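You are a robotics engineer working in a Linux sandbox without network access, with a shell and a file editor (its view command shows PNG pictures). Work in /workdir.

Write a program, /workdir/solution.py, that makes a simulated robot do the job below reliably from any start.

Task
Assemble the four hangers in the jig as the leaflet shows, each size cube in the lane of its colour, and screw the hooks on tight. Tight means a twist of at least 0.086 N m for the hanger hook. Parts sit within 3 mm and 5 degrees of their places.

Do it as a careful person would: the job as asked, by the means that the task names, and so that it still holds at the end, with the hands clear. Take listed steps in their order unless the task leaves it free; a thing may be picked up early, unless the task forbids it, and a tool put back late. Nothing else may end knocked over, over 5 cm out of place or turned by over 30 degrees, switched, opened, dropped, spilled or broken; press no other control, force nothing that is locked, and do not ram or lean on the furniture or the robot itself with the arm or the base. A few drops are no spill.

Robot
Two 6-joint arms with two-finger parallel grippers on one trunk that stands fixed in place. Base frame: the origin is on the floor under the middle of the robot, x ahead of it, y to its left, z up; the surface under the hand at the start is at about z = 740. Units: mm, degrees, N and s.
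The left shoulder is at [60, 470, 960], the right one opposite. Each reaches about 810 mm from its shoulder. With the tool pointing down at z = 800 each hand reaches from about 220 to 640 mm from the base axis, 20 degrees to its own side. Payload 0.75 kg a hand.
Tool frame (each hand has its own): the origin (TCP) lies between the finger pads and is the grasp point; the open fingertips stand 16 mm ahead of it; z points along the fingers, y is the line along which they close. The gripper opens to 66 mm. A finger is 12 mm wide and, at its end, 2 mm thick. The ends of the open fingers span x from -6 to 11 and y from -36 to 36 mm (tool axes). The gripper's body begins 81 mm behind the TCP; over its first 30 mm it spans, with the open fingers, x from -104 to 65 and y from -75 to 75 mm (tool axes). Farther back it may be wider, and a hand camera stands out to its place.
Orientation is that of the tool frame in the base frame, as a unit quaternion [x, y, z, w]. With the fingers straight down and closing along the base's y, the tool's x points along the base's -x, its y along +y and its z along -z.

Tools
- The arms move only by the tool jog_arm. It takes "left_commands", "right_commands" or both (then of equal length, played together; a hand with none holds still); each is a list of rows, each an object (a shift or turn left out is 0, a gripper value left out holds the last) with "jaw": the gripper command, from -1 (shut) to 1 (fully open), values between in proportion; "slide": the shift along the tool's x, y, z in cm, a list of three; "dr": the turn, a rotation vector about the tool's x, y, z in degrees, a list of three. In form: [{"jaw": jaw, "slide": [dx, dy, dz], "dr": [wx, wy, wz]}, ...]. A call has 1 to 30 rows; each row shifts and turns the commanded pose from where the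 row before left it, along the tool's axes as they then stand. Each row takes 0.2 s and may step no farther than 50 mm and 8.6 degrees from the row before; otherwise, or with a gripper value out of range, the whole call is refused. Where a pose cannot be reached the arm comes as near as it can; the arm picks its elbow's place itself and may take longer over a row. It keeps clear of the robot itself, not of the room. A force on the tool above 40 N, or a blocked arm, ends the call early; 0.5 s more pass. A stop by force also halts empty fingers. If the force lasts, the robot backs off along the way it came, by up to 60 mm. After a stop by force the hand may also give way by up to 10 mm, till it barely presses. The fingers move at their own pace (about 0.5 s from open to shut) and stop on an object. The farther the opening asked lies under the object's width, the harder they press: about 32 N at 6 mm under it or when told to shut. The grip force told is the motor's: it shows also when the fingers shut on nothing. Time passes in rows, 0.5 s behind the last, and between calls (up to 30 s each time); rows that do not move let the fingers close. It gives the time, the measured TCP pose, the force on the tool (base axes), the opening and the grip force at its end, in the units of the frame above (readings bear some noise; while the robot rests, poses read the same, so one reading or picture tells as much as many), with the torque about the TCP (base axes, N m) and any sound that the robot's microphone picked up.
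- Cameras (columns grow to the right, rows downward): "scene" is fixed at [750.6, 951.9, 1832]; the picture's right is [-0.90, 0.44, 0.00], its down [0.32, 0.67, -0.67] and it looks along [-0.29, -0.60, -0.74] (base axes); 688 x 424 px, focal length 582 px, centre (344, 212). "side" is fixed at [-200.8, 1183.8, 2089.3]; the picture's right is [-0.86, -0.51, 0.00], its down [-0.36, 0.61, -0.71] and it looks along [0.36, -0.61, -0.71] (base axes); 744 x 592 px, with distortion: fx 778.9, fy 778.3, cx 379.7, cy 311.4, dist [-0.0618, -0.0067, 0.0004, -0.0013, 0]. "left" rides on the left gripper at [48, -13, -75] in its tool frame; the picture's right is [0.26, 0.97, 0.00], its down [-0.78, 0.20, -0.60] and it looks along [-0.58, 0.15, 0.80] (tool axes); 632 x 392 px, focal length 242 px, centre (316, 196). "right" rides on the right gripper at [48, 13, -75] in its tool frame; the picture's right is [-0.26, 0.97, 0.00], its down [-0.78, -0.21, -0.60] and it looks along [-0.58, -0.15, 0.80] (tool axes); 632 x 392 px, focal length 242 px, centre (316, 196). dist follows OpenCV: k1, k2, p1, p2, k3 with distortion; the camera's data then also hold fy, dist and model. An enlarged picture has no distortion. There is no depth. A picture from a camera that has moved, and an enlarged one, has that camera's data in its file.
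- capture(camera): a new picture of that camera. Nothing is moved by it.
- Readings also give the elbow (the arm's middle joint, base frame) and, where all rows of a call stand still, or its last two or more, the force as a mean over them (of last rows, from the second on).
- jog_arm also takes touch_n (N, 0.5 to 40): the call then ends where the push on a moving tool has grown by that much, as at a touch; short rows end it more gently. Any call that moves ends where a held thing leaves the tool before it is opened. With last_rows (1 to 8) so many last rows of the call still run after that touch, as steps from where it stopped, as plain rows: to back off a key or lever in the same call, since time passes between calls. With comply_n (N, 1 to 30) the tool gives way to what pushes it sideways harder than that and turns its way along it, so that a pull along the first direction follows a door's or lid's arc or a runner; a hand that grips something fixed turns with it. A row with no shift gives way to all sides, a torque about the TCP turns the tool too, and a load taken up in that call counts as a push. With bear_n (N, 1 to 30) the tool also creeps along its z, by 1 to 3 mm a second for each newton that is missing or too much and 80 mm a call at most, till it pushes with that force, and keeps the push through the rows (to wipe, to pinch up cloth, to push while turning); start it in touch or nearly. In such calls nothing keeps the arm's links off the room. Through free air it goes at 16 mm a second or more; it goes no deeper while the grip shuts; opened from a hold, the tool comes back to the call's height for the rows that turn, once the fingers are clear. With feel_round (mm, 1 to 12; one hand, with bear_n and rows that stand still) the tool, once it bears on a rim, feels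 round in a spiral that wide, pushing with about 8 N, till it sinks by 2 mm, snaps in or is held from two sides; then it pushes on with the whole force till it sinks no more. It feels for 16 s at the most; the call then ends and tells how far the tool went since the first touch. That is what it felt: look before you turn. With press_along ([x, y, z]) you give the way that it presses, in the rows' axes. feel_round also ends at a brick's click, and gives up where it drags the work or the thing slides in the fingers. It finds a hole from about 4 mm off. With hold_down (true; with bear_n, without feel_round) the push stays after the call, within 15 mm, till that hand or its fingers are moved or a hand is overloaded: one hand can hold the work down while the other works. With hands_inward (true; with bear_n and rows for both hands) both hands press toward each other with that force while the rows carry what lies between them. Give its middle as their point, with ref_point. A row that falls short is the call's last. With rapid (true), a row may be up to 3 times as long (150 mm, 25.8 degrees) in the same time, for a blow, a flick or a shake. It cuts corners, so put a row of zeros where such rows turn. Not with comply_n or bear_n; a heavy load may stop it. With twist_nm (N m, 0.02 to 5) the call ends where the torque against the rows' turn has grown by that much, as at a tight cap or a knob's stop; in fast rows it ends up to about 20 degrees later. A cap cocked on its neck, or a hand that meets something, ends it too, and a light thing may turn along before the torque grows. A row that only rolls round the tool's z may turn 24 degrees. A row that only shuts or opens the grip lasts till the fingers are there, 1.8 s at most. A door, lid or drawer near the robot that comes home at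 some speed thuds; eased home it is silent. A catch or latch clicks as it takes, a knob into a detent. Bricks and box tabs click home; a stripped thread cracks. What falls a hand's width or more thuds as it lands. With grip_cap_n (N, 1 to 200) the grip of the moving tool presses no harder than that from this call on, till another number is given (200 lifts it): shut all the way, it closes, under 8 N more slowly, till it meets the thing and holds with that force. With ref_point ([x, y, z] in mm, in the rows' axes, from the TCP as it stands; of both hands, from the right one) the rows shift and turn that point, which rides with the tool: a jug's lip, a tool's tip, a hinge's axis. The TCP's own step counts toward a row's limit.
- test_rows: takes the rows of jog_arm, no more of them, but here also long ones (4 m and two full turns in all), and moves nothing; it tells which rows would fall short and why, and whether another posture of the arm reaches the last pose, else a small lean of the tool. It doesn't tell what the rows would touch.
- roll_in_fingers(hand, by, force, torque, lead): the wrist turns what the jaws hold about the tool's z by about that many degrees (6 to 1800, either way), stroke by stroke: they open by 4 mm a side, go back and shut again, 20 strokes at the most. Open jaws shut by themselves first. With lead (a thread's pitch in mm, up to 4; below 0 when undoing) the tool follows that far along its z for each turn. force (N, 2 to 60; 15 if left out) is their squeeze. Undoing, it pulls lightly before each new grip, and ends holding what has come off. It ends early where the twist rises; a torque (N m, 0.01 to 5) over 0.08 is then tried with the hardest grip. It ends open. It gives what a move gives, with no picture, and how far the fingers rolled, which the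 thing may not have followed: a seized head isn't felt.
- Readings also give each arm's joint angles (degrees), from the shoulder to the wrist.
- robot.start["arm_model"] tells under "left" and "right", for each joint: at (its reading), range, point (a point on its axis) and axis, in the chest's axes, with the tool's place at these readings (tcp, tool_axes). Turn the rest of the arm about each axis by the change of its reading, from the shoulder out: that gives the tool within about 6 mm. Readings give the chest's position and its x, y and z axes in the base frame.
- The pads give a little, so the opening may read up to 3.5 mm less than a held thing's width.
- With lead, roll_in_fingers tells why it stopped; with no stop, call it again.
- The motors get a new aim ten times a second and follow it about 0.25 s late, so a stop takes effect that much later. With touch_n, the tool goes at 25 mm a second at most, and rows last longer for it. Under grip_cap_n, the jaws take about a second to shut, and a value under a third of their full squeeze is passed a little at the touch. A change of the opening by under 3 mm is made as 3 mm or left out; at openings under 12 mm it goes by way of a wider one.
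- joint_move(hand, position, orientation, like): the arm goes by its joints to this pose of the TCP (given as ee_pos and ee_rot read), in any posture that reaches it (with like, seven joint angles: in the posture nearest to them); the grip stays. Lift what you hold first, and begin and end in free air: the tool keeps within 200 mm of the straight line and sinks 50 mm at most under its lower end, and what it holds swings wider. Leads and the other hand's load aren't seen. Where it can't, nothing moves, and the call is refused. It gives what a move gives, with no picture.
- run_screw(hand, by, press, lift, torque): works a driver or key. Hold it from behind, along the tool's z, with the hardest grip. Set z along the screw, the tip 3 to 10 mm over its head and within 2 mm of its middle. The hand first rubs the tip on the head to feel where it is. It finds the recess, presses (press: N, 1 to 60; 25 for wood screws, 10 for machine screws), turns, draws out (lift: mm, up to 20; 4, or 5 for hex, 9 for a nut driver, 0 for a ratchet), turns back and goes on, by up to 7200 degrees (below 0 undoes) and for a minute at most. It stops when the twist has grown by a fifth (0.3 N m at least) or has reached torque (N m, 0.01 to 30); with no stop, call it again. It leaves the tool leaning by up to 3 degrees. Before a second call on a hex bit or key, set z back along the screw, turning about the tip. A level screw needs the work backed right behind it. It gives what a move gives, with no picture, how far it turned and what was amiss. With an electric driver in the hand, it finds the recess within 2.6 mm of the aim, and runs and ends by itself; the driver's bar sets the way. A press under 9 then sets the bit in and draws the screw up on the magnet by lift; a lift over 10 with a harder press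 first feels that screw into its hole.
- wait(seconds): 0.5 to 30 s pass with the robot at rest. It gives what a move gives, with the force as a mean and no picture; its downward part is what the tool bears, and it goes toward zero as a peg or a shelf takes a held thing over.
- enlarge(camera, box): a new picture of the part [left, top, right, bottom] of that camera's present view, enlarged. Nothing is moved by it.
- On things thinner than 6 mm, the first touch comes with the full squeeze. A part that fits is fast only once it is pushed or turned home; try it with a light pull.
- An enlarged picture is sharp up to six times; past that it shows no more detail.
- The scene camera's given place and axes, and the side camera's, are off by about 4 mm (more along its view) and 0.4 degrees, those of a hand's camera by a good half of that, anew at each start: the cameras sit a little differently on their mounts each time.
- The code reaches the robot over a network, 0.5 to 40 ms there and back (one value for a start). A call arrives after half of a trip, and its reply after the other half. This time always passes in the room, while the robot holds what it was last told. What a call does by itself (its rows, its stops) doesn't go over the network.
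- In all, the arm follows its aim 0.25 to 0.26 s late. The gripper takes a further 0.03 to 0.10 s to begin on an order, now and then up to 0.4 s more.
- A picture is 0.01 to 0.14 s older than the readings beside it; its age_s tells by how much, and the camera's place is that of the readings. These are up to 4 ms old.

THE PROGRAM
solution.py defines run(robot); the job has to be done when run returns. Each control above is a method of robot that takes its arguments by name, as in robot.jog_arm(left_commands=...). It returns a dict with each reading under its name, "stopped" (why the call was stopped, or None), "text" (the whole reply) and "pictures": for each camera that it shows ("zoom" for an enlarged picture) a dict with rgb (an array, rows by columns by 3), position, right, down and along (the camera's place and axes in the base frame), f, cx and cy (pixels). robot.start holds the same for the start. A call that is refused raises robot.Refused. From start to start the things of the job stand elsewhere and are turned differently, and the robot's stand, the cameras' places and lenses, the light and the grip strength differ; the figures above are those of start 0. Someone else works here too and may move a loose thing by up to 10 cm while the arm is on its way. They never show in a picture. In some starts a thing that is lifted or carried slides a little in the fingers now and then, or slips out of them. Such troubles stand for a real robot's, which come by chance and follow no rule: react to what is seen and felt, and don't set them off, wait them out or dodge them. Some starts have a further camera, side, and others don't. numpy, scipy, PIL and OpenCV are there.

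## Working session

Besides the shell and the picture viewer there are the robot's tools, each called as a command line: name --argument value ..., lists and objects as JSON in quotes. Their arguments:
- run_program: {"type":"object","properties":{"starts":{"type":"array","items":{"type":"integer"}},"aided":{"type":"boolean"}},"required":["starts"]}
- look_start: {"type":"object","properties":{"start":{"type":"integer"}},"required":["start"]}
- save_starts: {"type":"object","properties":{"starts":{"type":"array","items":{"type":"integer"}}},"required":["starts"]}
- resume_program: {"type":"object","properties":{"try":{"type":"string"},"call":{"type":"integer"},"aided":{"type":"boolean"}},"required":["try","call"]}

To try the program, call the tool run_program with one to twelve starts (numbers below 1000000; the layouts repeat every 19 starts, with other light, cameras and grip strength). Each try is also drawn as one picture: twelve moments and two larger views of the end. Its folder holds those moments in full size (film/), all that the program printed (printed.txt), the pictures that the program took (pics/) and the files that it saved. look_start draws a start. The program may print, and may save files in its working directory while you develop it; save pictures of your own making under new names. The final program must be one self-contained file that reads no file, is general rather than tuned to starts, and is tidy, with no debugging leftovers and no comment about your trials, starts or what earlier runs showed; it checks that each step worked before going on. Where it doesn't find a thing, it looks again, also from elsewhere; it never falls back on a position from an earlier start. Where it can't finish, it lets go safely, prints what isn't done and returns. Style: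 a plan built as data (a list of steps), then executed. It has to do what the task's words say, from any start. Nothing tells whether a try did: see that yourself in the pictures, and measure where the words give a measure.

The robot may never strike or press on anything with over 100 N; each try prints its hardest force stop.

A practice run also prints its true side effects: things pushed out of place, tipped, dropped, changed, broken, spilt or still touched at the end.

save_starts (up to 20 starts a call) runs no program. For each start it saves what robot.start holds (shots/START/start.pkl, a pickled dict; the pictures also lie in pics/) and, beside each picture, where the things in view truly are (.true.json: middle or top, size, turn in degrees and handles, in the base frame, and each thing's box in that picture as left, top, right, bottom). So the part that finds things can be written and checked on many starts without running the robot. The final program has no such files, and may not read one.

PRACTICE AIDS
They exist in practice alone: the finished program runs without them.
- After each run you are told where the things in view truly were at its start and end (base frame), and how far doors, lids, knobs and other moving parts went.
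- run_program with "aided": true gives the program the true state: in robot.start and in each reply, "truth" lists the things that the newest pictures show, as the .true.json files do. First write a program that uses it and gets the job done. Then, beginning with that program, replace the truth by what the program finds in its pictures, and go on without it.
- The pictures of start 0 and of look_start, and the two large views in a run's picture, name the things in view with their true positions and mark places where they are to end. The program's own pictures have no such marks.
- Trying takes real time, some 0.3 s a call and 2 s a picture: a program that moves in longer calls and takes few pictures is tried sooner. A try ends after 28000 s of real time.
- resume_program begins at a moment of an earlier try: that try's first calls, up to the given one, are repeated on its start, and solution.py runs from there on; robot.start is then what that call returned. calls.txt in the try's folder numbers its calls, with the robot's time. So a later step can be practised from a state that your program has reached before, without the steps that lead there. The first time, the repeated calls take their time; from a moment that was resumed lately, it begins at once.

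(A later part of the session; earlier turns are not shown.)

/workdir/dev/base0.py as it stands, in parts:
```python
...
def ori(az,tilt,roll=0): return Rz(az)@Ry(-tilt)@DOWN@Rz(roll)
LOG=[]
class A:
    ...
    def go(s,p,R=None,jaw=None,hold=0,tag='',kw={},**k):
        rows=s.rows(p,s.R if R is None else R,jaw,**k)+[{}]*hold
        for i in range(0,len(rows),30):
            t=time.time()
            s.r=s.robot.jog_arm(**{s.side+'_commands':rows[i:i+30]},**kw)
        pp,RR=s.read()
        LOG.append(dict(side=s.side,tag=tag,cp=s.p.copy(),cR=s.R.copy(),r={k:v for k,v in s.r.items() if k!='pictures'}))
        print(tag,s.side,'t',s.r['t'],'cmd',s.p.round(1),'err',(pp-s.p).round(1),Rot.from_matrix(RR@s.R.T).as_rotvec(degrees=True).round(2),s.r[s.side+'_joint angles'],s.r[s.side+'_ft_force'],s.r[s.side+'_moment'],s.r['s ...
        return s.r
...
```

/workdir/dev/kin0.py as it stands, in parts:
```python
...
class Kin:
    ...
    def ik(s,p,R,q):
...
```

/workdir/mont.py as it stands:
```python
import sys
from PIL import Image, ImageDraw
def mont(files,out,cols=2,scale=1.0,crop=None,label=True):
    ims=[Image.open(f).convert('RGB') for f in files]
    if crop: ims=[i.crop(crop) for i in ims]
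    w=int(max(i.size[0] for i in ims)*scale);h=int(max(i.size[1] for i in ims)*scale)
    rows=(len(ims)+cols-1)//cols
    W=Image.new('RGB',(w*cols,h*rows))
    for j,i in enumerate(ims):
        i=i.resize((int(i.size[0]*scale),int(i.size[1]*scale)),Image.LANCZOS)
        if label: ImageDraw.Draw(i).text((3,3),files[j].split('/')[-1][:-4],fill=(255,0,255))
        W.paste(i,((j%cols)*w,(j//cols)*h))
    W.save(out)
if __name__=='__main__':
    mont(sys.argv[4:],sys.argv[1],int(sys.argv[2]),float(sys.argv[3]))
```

View /tmp/a.png

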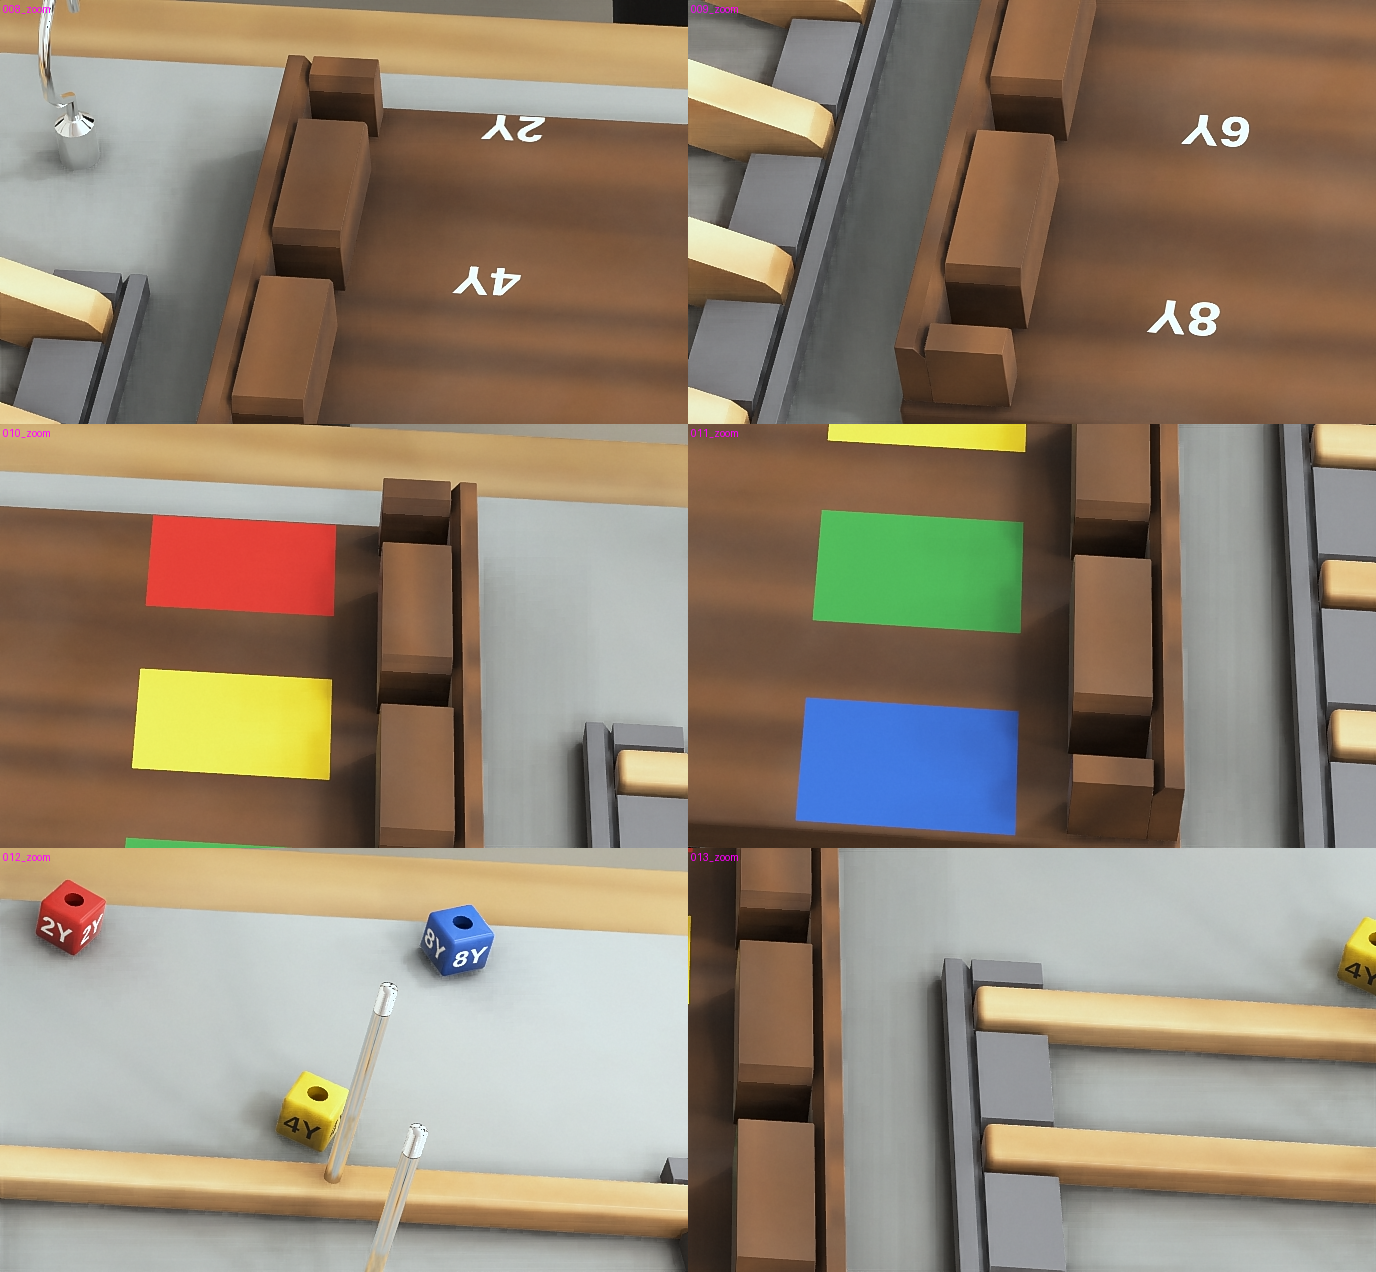

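View /tmp/b.png

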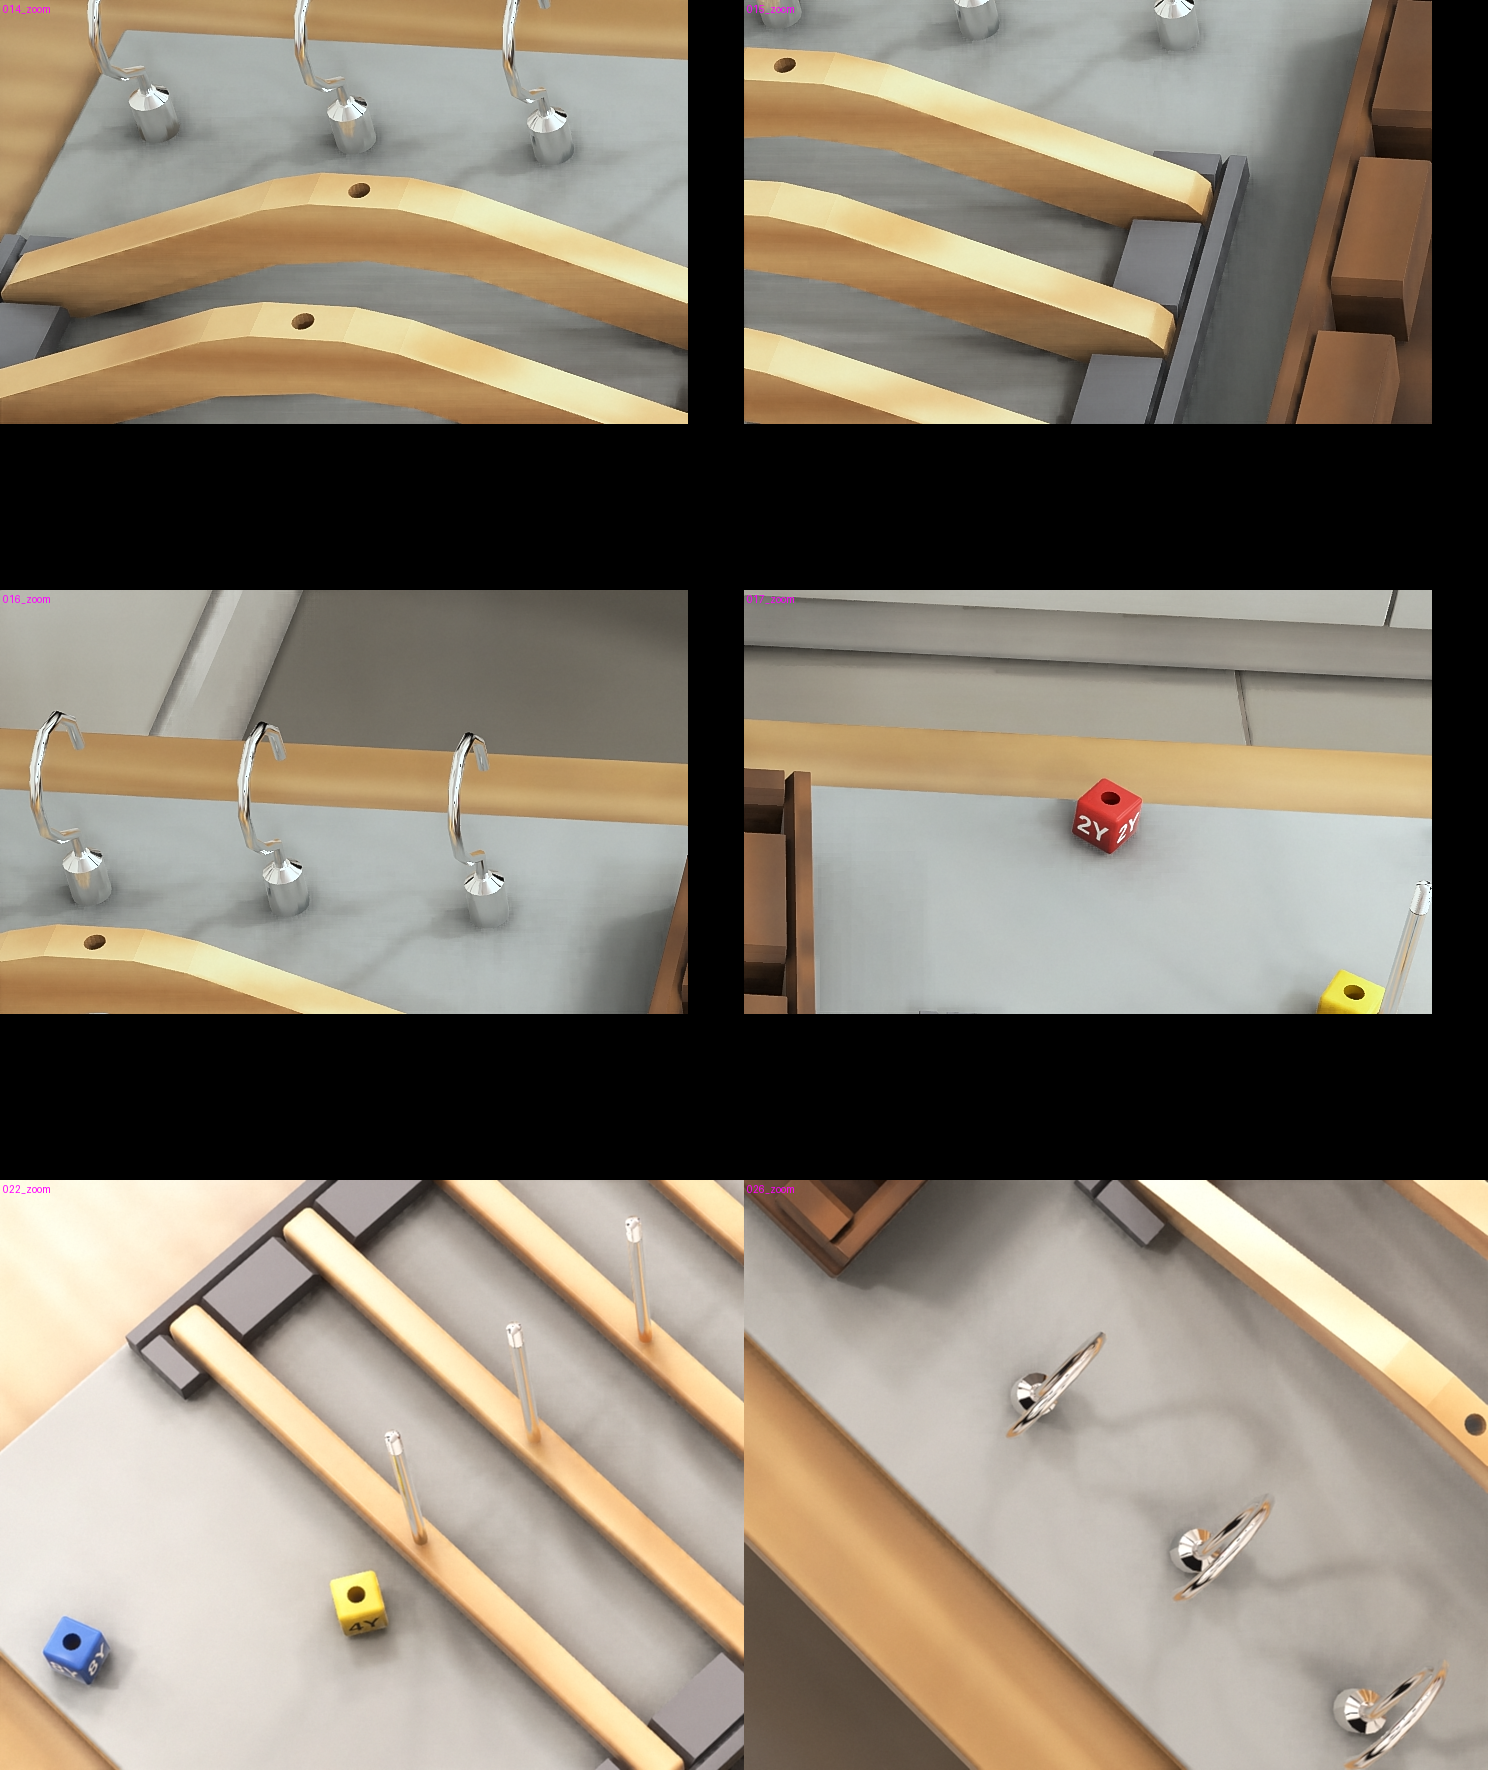

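```bash
cd /workdir; cat > dev/cam0.py <<'E'
import numpy as np, json, cv2
from PIL import Image
from scipy.spatial.transform import Rotation as Rot
from scipy.optimize import least_squares
np.set_printoptions(suppress=True,linewidth=200,precision=2)
def load(path):
    c=json.load(open(path+'.json')); c={k:(np.array(v) if isinstance(v,list) else v) for k,v in c.items()}
    c['rgb']=np.array(Image.open(path+'.png').convert('RGB')); c['R']=Rot.from_matrix(np.array([c['right'],c['down'],c['along']]).T).as_matrix(); c['p']=c['position']
    return c
def proj(c,P):
    d=(np.array(P,float)-c['p'])@c['R']
    return d[...,:2]/d[...,2:]*c['f']+[c['cx'],c['cy']]
def ray(c,uv):
    uv=np.array(uv,float); d=np.concatenate([(uv-[c['cx'],c['cy']])/c['f'],np.ones(uv.shape[:-1]+(1,))],-1)@c['R'].T
    return d
def back(c,uv,z,ax=2):
    d=ray(c,uv); return c['p']+d*((z-c['p'][ax])/d[...,ax])[...,None]
def adj(c,x):
    c=dict(c); c['R']=Rot.from_rotvec(np.radians(x[3:6])).as_matrix()@c['R']; c['p']=c['p']+x[:3]; return c
E
cat > /tmp/an.py <<'E'
import sys; sys.path.insert(0,'/workdir/dev')
from cam0 import *
P='runs/003_start17/pics/'
C={i:load(P+'%03d_zoom'%i) for i in range(8,28)}
obs=[(12,(74,52),(322,214,768)),(12,(462,74),(323,339,768)),(12,(317,246),(404,282,768)),(14,(359,190),(435,-323,810)),(14,(302,321),(490,-323,810)),
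(9,(895-688,347),(593,-155,790)),(11,(1185-688,790-424),(593,115,790)),(10,(476,483-424),(337,115,790)),(8,(289,55),(337,-155,790))]
def f(x): return np.r_[np.concatenate([proj(adj(C[i],x),X)-uv for i,uv,X in obs]),x[:3]/4,x[3:]/.4]
r=least_squares(f,np.zeros(6)); print(r.x,r.fun)
C={i:adj(C[i],r.x) for i in range(8,18)}
J=np.array([465,-20,752])
for z in (760,762,764):
  print(z)
  for i,pts in [(10,[(154,515),(336,525),(334,616),(146,605),(140,669),(332,680),(330,779),(133,768)]),(11,[(822,510),(1023,522),(1021,633),(813,620),(806,698),(1018,711),(1016,835),(796,821)])]:
    pts=np.array(pts)-[688*(i%2),424]
    print((back(C[i],pts,z)-J)[:,:2].round(1).tolist())
print('blocks top',(back(C[11],np.array([(1075,555),(1151,559),(1152,698),(1073,692),(1073,756),(1154,759),(1163,789),(1185,790)])-[688,424],790)-J).round(1).tolist())
print('blocks left',(back(C[9],np.array([(974,130),(1053,134),(1027,268),(946,265),(930,324),(1012,329),(918,348)])-[688,0],790)-J).round(1).tolist())
print('front face x=593',(back(C[11],np.array([(1068,834),(1153,839),(1154,786),(1071,782),(1154,793),(1163,789)])-[688,424],593,0)-J).round(1).tolist())
print('stud',(back(C[12],np.array([(388,983),(383,1015),(332,1180),(377,1000),(396,1000)])-[0,848],435,0)).round(1).tolist())
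print('bar front face',(back(C[12],np.array([(100,1170),(100,1208),(100,1150)])-[0,848],442,0)).round(1).tolist())
print('yoke face',(back(C[14],np.array([(313,205),(377,208),(255,213),(430,222),(20,280),(680,302),(313,262),(377,262),(255,266),(430,272),(80,317),(680,345)]),442,0)-[0,-323,752]).round(1).tolist())
print('yoke end',(back(C[15],np.array([(1180,200),(1203,222),(1199,226),(1120,228),(900,97),(900,148)])-[744,0],442,0)-[0,-323,752]).round(1).tolist())
print('hook',(back(C[8],np.array([(55,127),(95,127),(75,125),(72,112),(70,98),(80,160)]),355,0)).round(1).tolist())
E
python3 /tmp/an.py
```

```text
[15.85  0.67 -5.04 -0.64  1.1  -0.05] [-1.8   2.53 -1.98  2.28 -0.81 -1.53  2.81  1.82  3.17 -0.93 -7.34  3.65  4.21  0.51  2.64 -5.42 -0.92 -3.36  3.96  0.17 -1.26 -1.6   2.76 -0.14]
760
[[-134.8, 29.9], [-134.5, 90.5], [-91.1, 90.5], [-91.6, 29.8], [-62.4, 29.6], [-62.1, 90.4], [-19.5, 90.5], [-19.5, 30.1]]
[[9.3, 29.8], [9.4, 90.2], [52.4, 90.4], [52.2, 29.9], [81.0, 29.8], [81.0, 90.1], [123.9, 90.4], [124.0, 30.0]]
762
[[-132.6, 30.0], [-132.3, 90.4], [-89.1, 90.5], [-89.5, 29.9], [-60.4, 29.7], [-60.2, 90.3], [-17.7, 90.5], [-17.6, 30.2]]
[[11.1, 29.9], [11.2, 90.1], [54.0, 90.4], [53.9, 30.0], [82.6, 29.9], [82.6, 90.0], [125.3, 90.3], [125.5, 30.0]]
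764
[[-130.4, 30.1], [-130.1, 90.3], [-87.0, 90.4], [-87.5, 30.0], [-58.4, 29.8], [-58.2, 90.3], [-15.8, 90.4], [-15.7, 30.3]]
[[12.9, 30.0], [13.0, 90.1], [55.7, 90.3], [55.6, 30.1], [84.2, 30.0], [84.2, 90.0], [126.8, 90.3], [126.9, 30.1]]
blocks top [[47.6, 104.1, 38.0], [47.4, 125.7, 38.0], [97.5, 125.5, 38.0], [97.2, 103.9, 38.0], [119.0, 104.1, 38.0], [118.3, 125.8, 38.0], [128.1, 128.1, 38.0], [127.9, 133.9, 38.0]]
blocks left [[46.9, -126.4, 38.0], [46.6, -103.3, 38.0], [96.5, -102.2, 38.0], [97.2, -124.9, 38.0], [118.1, -125.3, 38.0], [118.0, -102.5, 38.0], [126.5, -126.9, 38.0]]
front face x=593 [[128.0, 104.2, 15.5], [128.0, 127.1, 15.8], [128.0, 125.6, 39.0], [128.0, 103.6, 38.4], [128.0, 125.8, 36.0], [128.0, 128.1, 37.9]]
stud [[435.0, 283.6, 845.0], [435.0, 284.8, 832.2], [435.0, 283.7, 761.9], [435.0, 281.9, 838.0], [435.0, 287.2, 838.4]]
bar front face [[442.0, 212.6, 767.9], [442.0, 215.1, 751.1], [442.0, 211.4, 776.6]]
yoke face [[442.0, -13.1, 58.1], [442.0, 7.0, 58.3], [442.0, -32.4, 53.3], [442.0, 22.6, 53.5], [442.0, -117.1, 17.7], [442.0, 96.3, 24.5], [442.0, -18.6, 33.2], [442.0, 2.1, 34.8], [442.0, -37.9, 30.0], [442.0, 18.3, 31.6], [442.0, -101.7, 2.2], [442.0, 93.5, 5.0]]
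yoke end [[442.0, 118.6, 15.9], [442.0, 124.8, 6.5], [442.0, 123.2, 4.6], [442.0, 97.6, 1.6], [442.0, 36.7, 54.4], [442.0, 32.5, 32.1]]
hook [[355.0, -232.0, 767.4], [355.0, -218.5, 768.3], [355.0, -225.1, 768.8], [355.0, -225.4, 774.6], [355.0, -225.2, 780.8], [355.0, -225.5, 752.9]]
```

```bash
cd /workdir; sed -i "s/^        print(tag,s.side/        if VERB: print(tag,s.side/; s/^LOG=\[\]/LOG=[]; VERB=False/" dev/base0.py; cat dev/base0.py > solution.py; cat >> solution.py <<'E'
import sys; sys.path.insert(0,'/workdir/dev')
from kin0 import Kin
def run(robot):
    L=A(robot,'left');R=A(robot,'right')
    K={s:Kin(robot.start['arm_model'][s],np.array([0,0,960.])) for s in('left','right')}
    L.go([300,560,1050],ori(10,0),tag='park')
    R.go([330,-300,1100],ori(20,0),tag='park')
    R.go([330,-480,1100],ori(0,0),tag='park')
    def sync(a,p,Rm):
        r=robot.joint_move(hand=a.side,position=list(map(float,p)),orientation=list(map(float,Rot.from_matrix(Rm).as_quat())))
        a.p=np.array(p,float);a.R=Rm;a.r=r
        LOG.append(dict(side=a.side,tag='sync',cp=a.p.copy(),cR=a.R.copy(),r={k:v for k,v in r.items() if k!='pictures'}))
        return r
    r=sync(L,[480,60,930],ori(-45,35)); print(r['text'])
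    print(robot.test_rows(left_commands=[{'slide':[0,0,1]},{'slide':[0,0,30]}])['text'])
    for i in range(3): L.go(L.p,tag='zero')
    for d,st in [([0,0,1],2),([.707,-.707,0],1),([.707,.707,0],1)]:
        for s in [1]*8+[-1]*14+[1]*6:
            L.go(L.p+np.array(d)*s*st,tag='step')
    rng=np.random.default_rng(0)
    for a,sg in((L,1),(R,-1)):
        S=np.array([60,470*sg,960])
        for roll in (0,1):
            n=0
            while n<14:
                p=np.array([rng.uniform(300,560),rng.uniform(-60,200)*sg+(0 if sg>0 else 40),rng.uniform(890,990)])
                az0=np.degrees(np.arctan2(p[1]-S[1],p[0]-S[0]))
                az=az0+rng.uniform(-45,45);tilt=rng.uniform(0,50); ro=rng.uniform(-25,25)+(0 if roll==0 else sg*150)
                Rm=ori(az,tilt,ro)
                w=p-200*Rm[:,2]
                if np.linalg.norm(w-S)>590: continue
                cam=p+Rm@[48,-13*sg,-75]; al=Rm@[-.58,.15*sg,.8]
                v=np.array([465,40,762])-cam; v/=np.linalg.norm(v)
                if v@al<np.cos(np.radians(32)): continue
                if (Rm.T@v)[0]<-0.62 : continue
                n+=1
                q=K[a.side].ik(p,Rm,np.radians([40*1,30,60,0,60,0 if roll==0 else sg*150]))
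                if abs(q[5])>np.radians(170) : n-=1; continue
                if n==1: sync(a,p,Rm)
                else: a.go(p,Rm,hold=2,tag='cal')
                a.go(a.p,tag='cal0',hold=1)
                r=robot.capture(camera=a.side)
                LOG[-1]['pic']=r['pictures'][a.side]
        sync(a,[300,520*sg,1050],ori(0,0))
    print(r['text'])
    pickle.dump(LOG,open('log.pkl','wb'))
E
```

```text
(no output)
```

run_program --starts '[17]'

```text
start 17: the program ran to its end; ended at 246 s after 262 calls; force stops 0; side effects: none; picture: runs/004_start17/film.png
truly, at the start (base frame, mm): hanger jig middle [465.0, -20.0, 771.0], turned -90.0 degrees; hanger bar middle [435.0, 283.0, 799.0], turned -90.0 degrees; hanger yoke middle [435.0, -323.0, 781.0], turned -90.0 degrees; red size cube middle [322.0, 214.0, 760.0], turned 51.0 degrees; hanger bar middle [490.0, 283.0, 799.0], turned -90.0 degrees; hanger yoke middle [490.0, -323.0, 781.0], turned -90.0 degrees; yellow size cube middle [404.0, 282.0, 760.0], turned -121.0 degrees; hanger bar middle [545.0, 283.0, 799.0], turned -90.0 degrees; hanger yoke middle [545.0, -323.0, 781.0], turned -90.0 degrees; green size cube middle [647.0, 311.0, 748.0], turned 160.0 degrees; hanger bar middle [600.0, 283.0, 799.0], turned -90.0 degrees; hanger yoke middle [600.0, -323.0, 781.0], turned -90.0 degrees; blue size cube middle [323.0, 339.0, 760.0], turned -70.0 degrees; hanger hook middle [355.0, -225.0, 789.0], turned 0.0 degrees; hanger hook middle [355.0, -293.0, 789.0], turned 0.0 degrees; hanger hook middle [355.0, -361.0, 789.0], turned 0.0 degrees
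truly, at the end (base frame, mm): hanger jig middle [465.0, -20.0, 771.0], turned -90.0 degrees; hanger bar middle [435.0, 283.0, 799.0], turned -90.0 degrees; hanger yoke middle [435.0, -323.0, 781.0], turned -90.0 degrees; red size cube middle [322.0, 214.0, 760.0], turned 51.0 degrees; hanger bar middle [490.0, 283.0, 799.0], turned -90.0 degrees; hanger yoke middle [490.0, -323.0, 781.0], turned -90.0 degrees; yellow size cube middle [404.0, 282.0, 760.0], turned -121.0 degrees; hanger bar middle [545.0, 283.0, 799.0], turned -90.0 degrees; hanger yoke middle [545.0, -323.0, 781.0], turned -90.0 degrees; green size cube middle [647.0, 311.0, 748.0], turned 160.0 degrees; hanger bar middle [600.0, 283.0, 799.0], turned -90.0 degrees; hanger yoke middle [600.0, -323.0, 781.0], turned -90.0 degrees; blue size cube middle [323.0, 339.0, 760.0], turned -70.0 degrees; hanger hook middle [355.0, -225.0, 789.0], turned 0.0 degrees; hanger hook middle [355.0, -293.0, 789.0], turned 0.0 degrees; hanger hook middle [355.0, -361.0, 789.0], turned 0.0 degrees
t: 8.4
left_ee_pos: [475.5, 62.9, 919.6]
left_ee_rot: [0.365, 0.886, -0.109, 0.265]
left_ft_force: [-2.0, 1.7, 0.5]
left_moment: [0.06, 0.09, -0.04]
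left_finger_gap: 65.9
left_gripper_force: 0.1
left_joint angles: [44.3, 27.9, 0.0, 83.7, 0.5, 35.1, -0.9]
left_elbow: [197.9, 335.0, 1197.0]
right_ee_pos: [330.9, -478.5, 1094.6]
right_ee_rot: [0.0, 1.0, 0.01, -0.003]
right_ft_force: [1.5, 0.3, 0.5]
right_moment: [-0.03, -0.06, 0.0]
right_finger_gap: 65.9
right_gripper_force: 0.1
right_joint angles: [-2.6, -16.2, 0.0, 100.5, 1.1, 96.0, -2.5]
right_elbow: [33.9, -468.9, 1265.0]
chest position: [0.1, -0.0, 960.0]
chest axes: [[1.0, 0.0, 0.0], [0.0, 1.0, 0.0], [0.0, 0.0, 1.0]]
left hand would fall short: row 2 (row 2: joint 2 at its end (1 is at the shoulder); short by 100.0 mm and 0.0 degrees; no clear posture reaches the last pose from here)
taken
```

```bash
cd /workdir; cat > /tmp/an.py <<'E'
import sys; sys.path.insert(0,'/workdir/dev')
from kin0 import *
np.set_printoptions(suppress=True,linewidth=200)
st=pickle.load(open('shots/17/start.pkl','rb'))
L=pickle.load(open('runs/004_start17/log.pkl','rb'))
K={s:Kin(st['arm_model'][s],np.array([0,0,960.])) for s in('left','right')}
import matplotlib; matplotlib.use('Agg'); import matplotlib.pyplot as plt
QC=[];QM=[];PC=[];PM=[]
for e in L:
    if e['tag'] not in('step','zero'): continue
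    s=e['side'];k=K[s];r=e['r']
    qm=np.radians(np.array(r[s+'_joint angles'])[k.idx])
    qc=k.ik(e['cp'],e['cR'],qm)
    QC.append(qc);QM.append(qm);PC.append(e['cp']);PM.append(r[s+'_ee_pos'])
QC=np.degrees(QC);QM=np.degrees(QM);PC=np.array(PC);PM=np.array(PM)
f,ax=plt.subplots(3,3,figsize=(15,10));ax=ax.ravel()
for i in range(6): ax[i].plot(QC[:,i],'.-');ax[i].plot(QM[:,i],'.-');ax[i].set_title('q%d'%i);ax[i].grid()
for i,d in enumerate([[.707,-.707,0],[.707,.707,0],[0,0,1]]): ax[6+i].plot(PC@d,'.-');ax[6+i].plot(PM@d,'.-');ax[6+i].grid()
plt.tight_layout();plt.savefig('/tmp/a.png',dpi=90)
E
python3 /tmp/an.py; P=runs/004_start17/pics; python3 mont.py /tmp/b.png 4 0.6 $(ls $P/*_left.png | sed -n '2~3p') $(ls $P/*_right.png | sed -n '2~4p')
```

```text
Traceback (most recent call last):
  File "/tmp/an.py", line 7, in <module>
    import matplotlib; matplotlib.use('Agg'); import matplotlib.pyplot as plt
    ^^^^^^^^^^^^^^^^^
ModuleNotFoundError: No module named 'matplotlib'
```

```bash
cd /workdir; cat > dev/plot.py <<'E'
import numpy as np, cv2
COL=[(200,0,0),(0,120,255),(0,160,0),(0,0,220),(160,0,160),(0,160,160),(90,90,90)]
def plots(series,out,cols=3,w=480,h=280,titles=None,lines=True):
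    rows=(len(series)+cols-1)//cols
    im=np.full((rows*h,cols*w,3),255,np.uint8)
    for j,S in enumerate(series):
        S=[(np.arange(len(s)),np.array(s)) if not isinstance(s,tuple) else (np.array(s[0]),np.array(s[1])) for s in S]
        x0=min(s[0].min() for s in S);x1=max(s[0].max() for s in S)+1e-9;y0=min(np.nanmin(s[1]) for s in S);y1=max(np.nanmax(s[1]) for s in S)+1e-9
        ox,oy=(j%cols)*w,(j//cols)*h
        X=lambda x:(ox+55+(x-x0)/(x1-x0)*(w-65));Y=lambda y:(oy+h-20-(y-y0)/(y1-y0)*(h-40))
        for y in np.linspace(y0,y1,5):
            cv2.line(im,(ox+55,int(Y(y))),(ox+w-10,int(Y(y))),(220,220,220));cv2.putText(im,'%.4g'%y,(ox+2,int(Y(y))+4),0,.38,(0,0,0))
        for x in np.linspace(x0,x1,5): cv2.putText(im,'%.4g'%x,(int(X(x))-22,oy+h-5),0,.38,(0,0,0))
        for k,(x,y) in enumerate(S):
            ok=np.isfinite(y);p=np.c_[X(x[ok]),Y(y[ok])].astype(np.int32)
            if lines: cv2.polylines(im,[p],False,COL[k%7],1,cv2.LINE_AA)
            for q in p: cv2.circle(im,tuple(map(int,q)),2,COL[k%7],-1)
        if titles: cv2.putText(im,str(titles[j]),(ox+60,oy+14),0,.5,(0,0,0))
    cv2.imwrite(out,im)
E
sed -i '/matplotlib/d; /plt\./d; /^for i in range(6): ax/d; /^for i,d in enum/d' /tmp/an.py; cat >> /tmp/an.py <<'E'
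from plot import plots
plots([[QC[:,i],QM[:,i]] for i in range(6)]+[[PC@d,PM@d] for d in [[.707,-.707,0],[.707,.707,0],[0,0,1]]],'/tmp/a.png',titles='q0 q1 q2 q3 q4 q5 rad tan z'.split())
E
python3 /tmp/an.py
```

```text
(no output)
```

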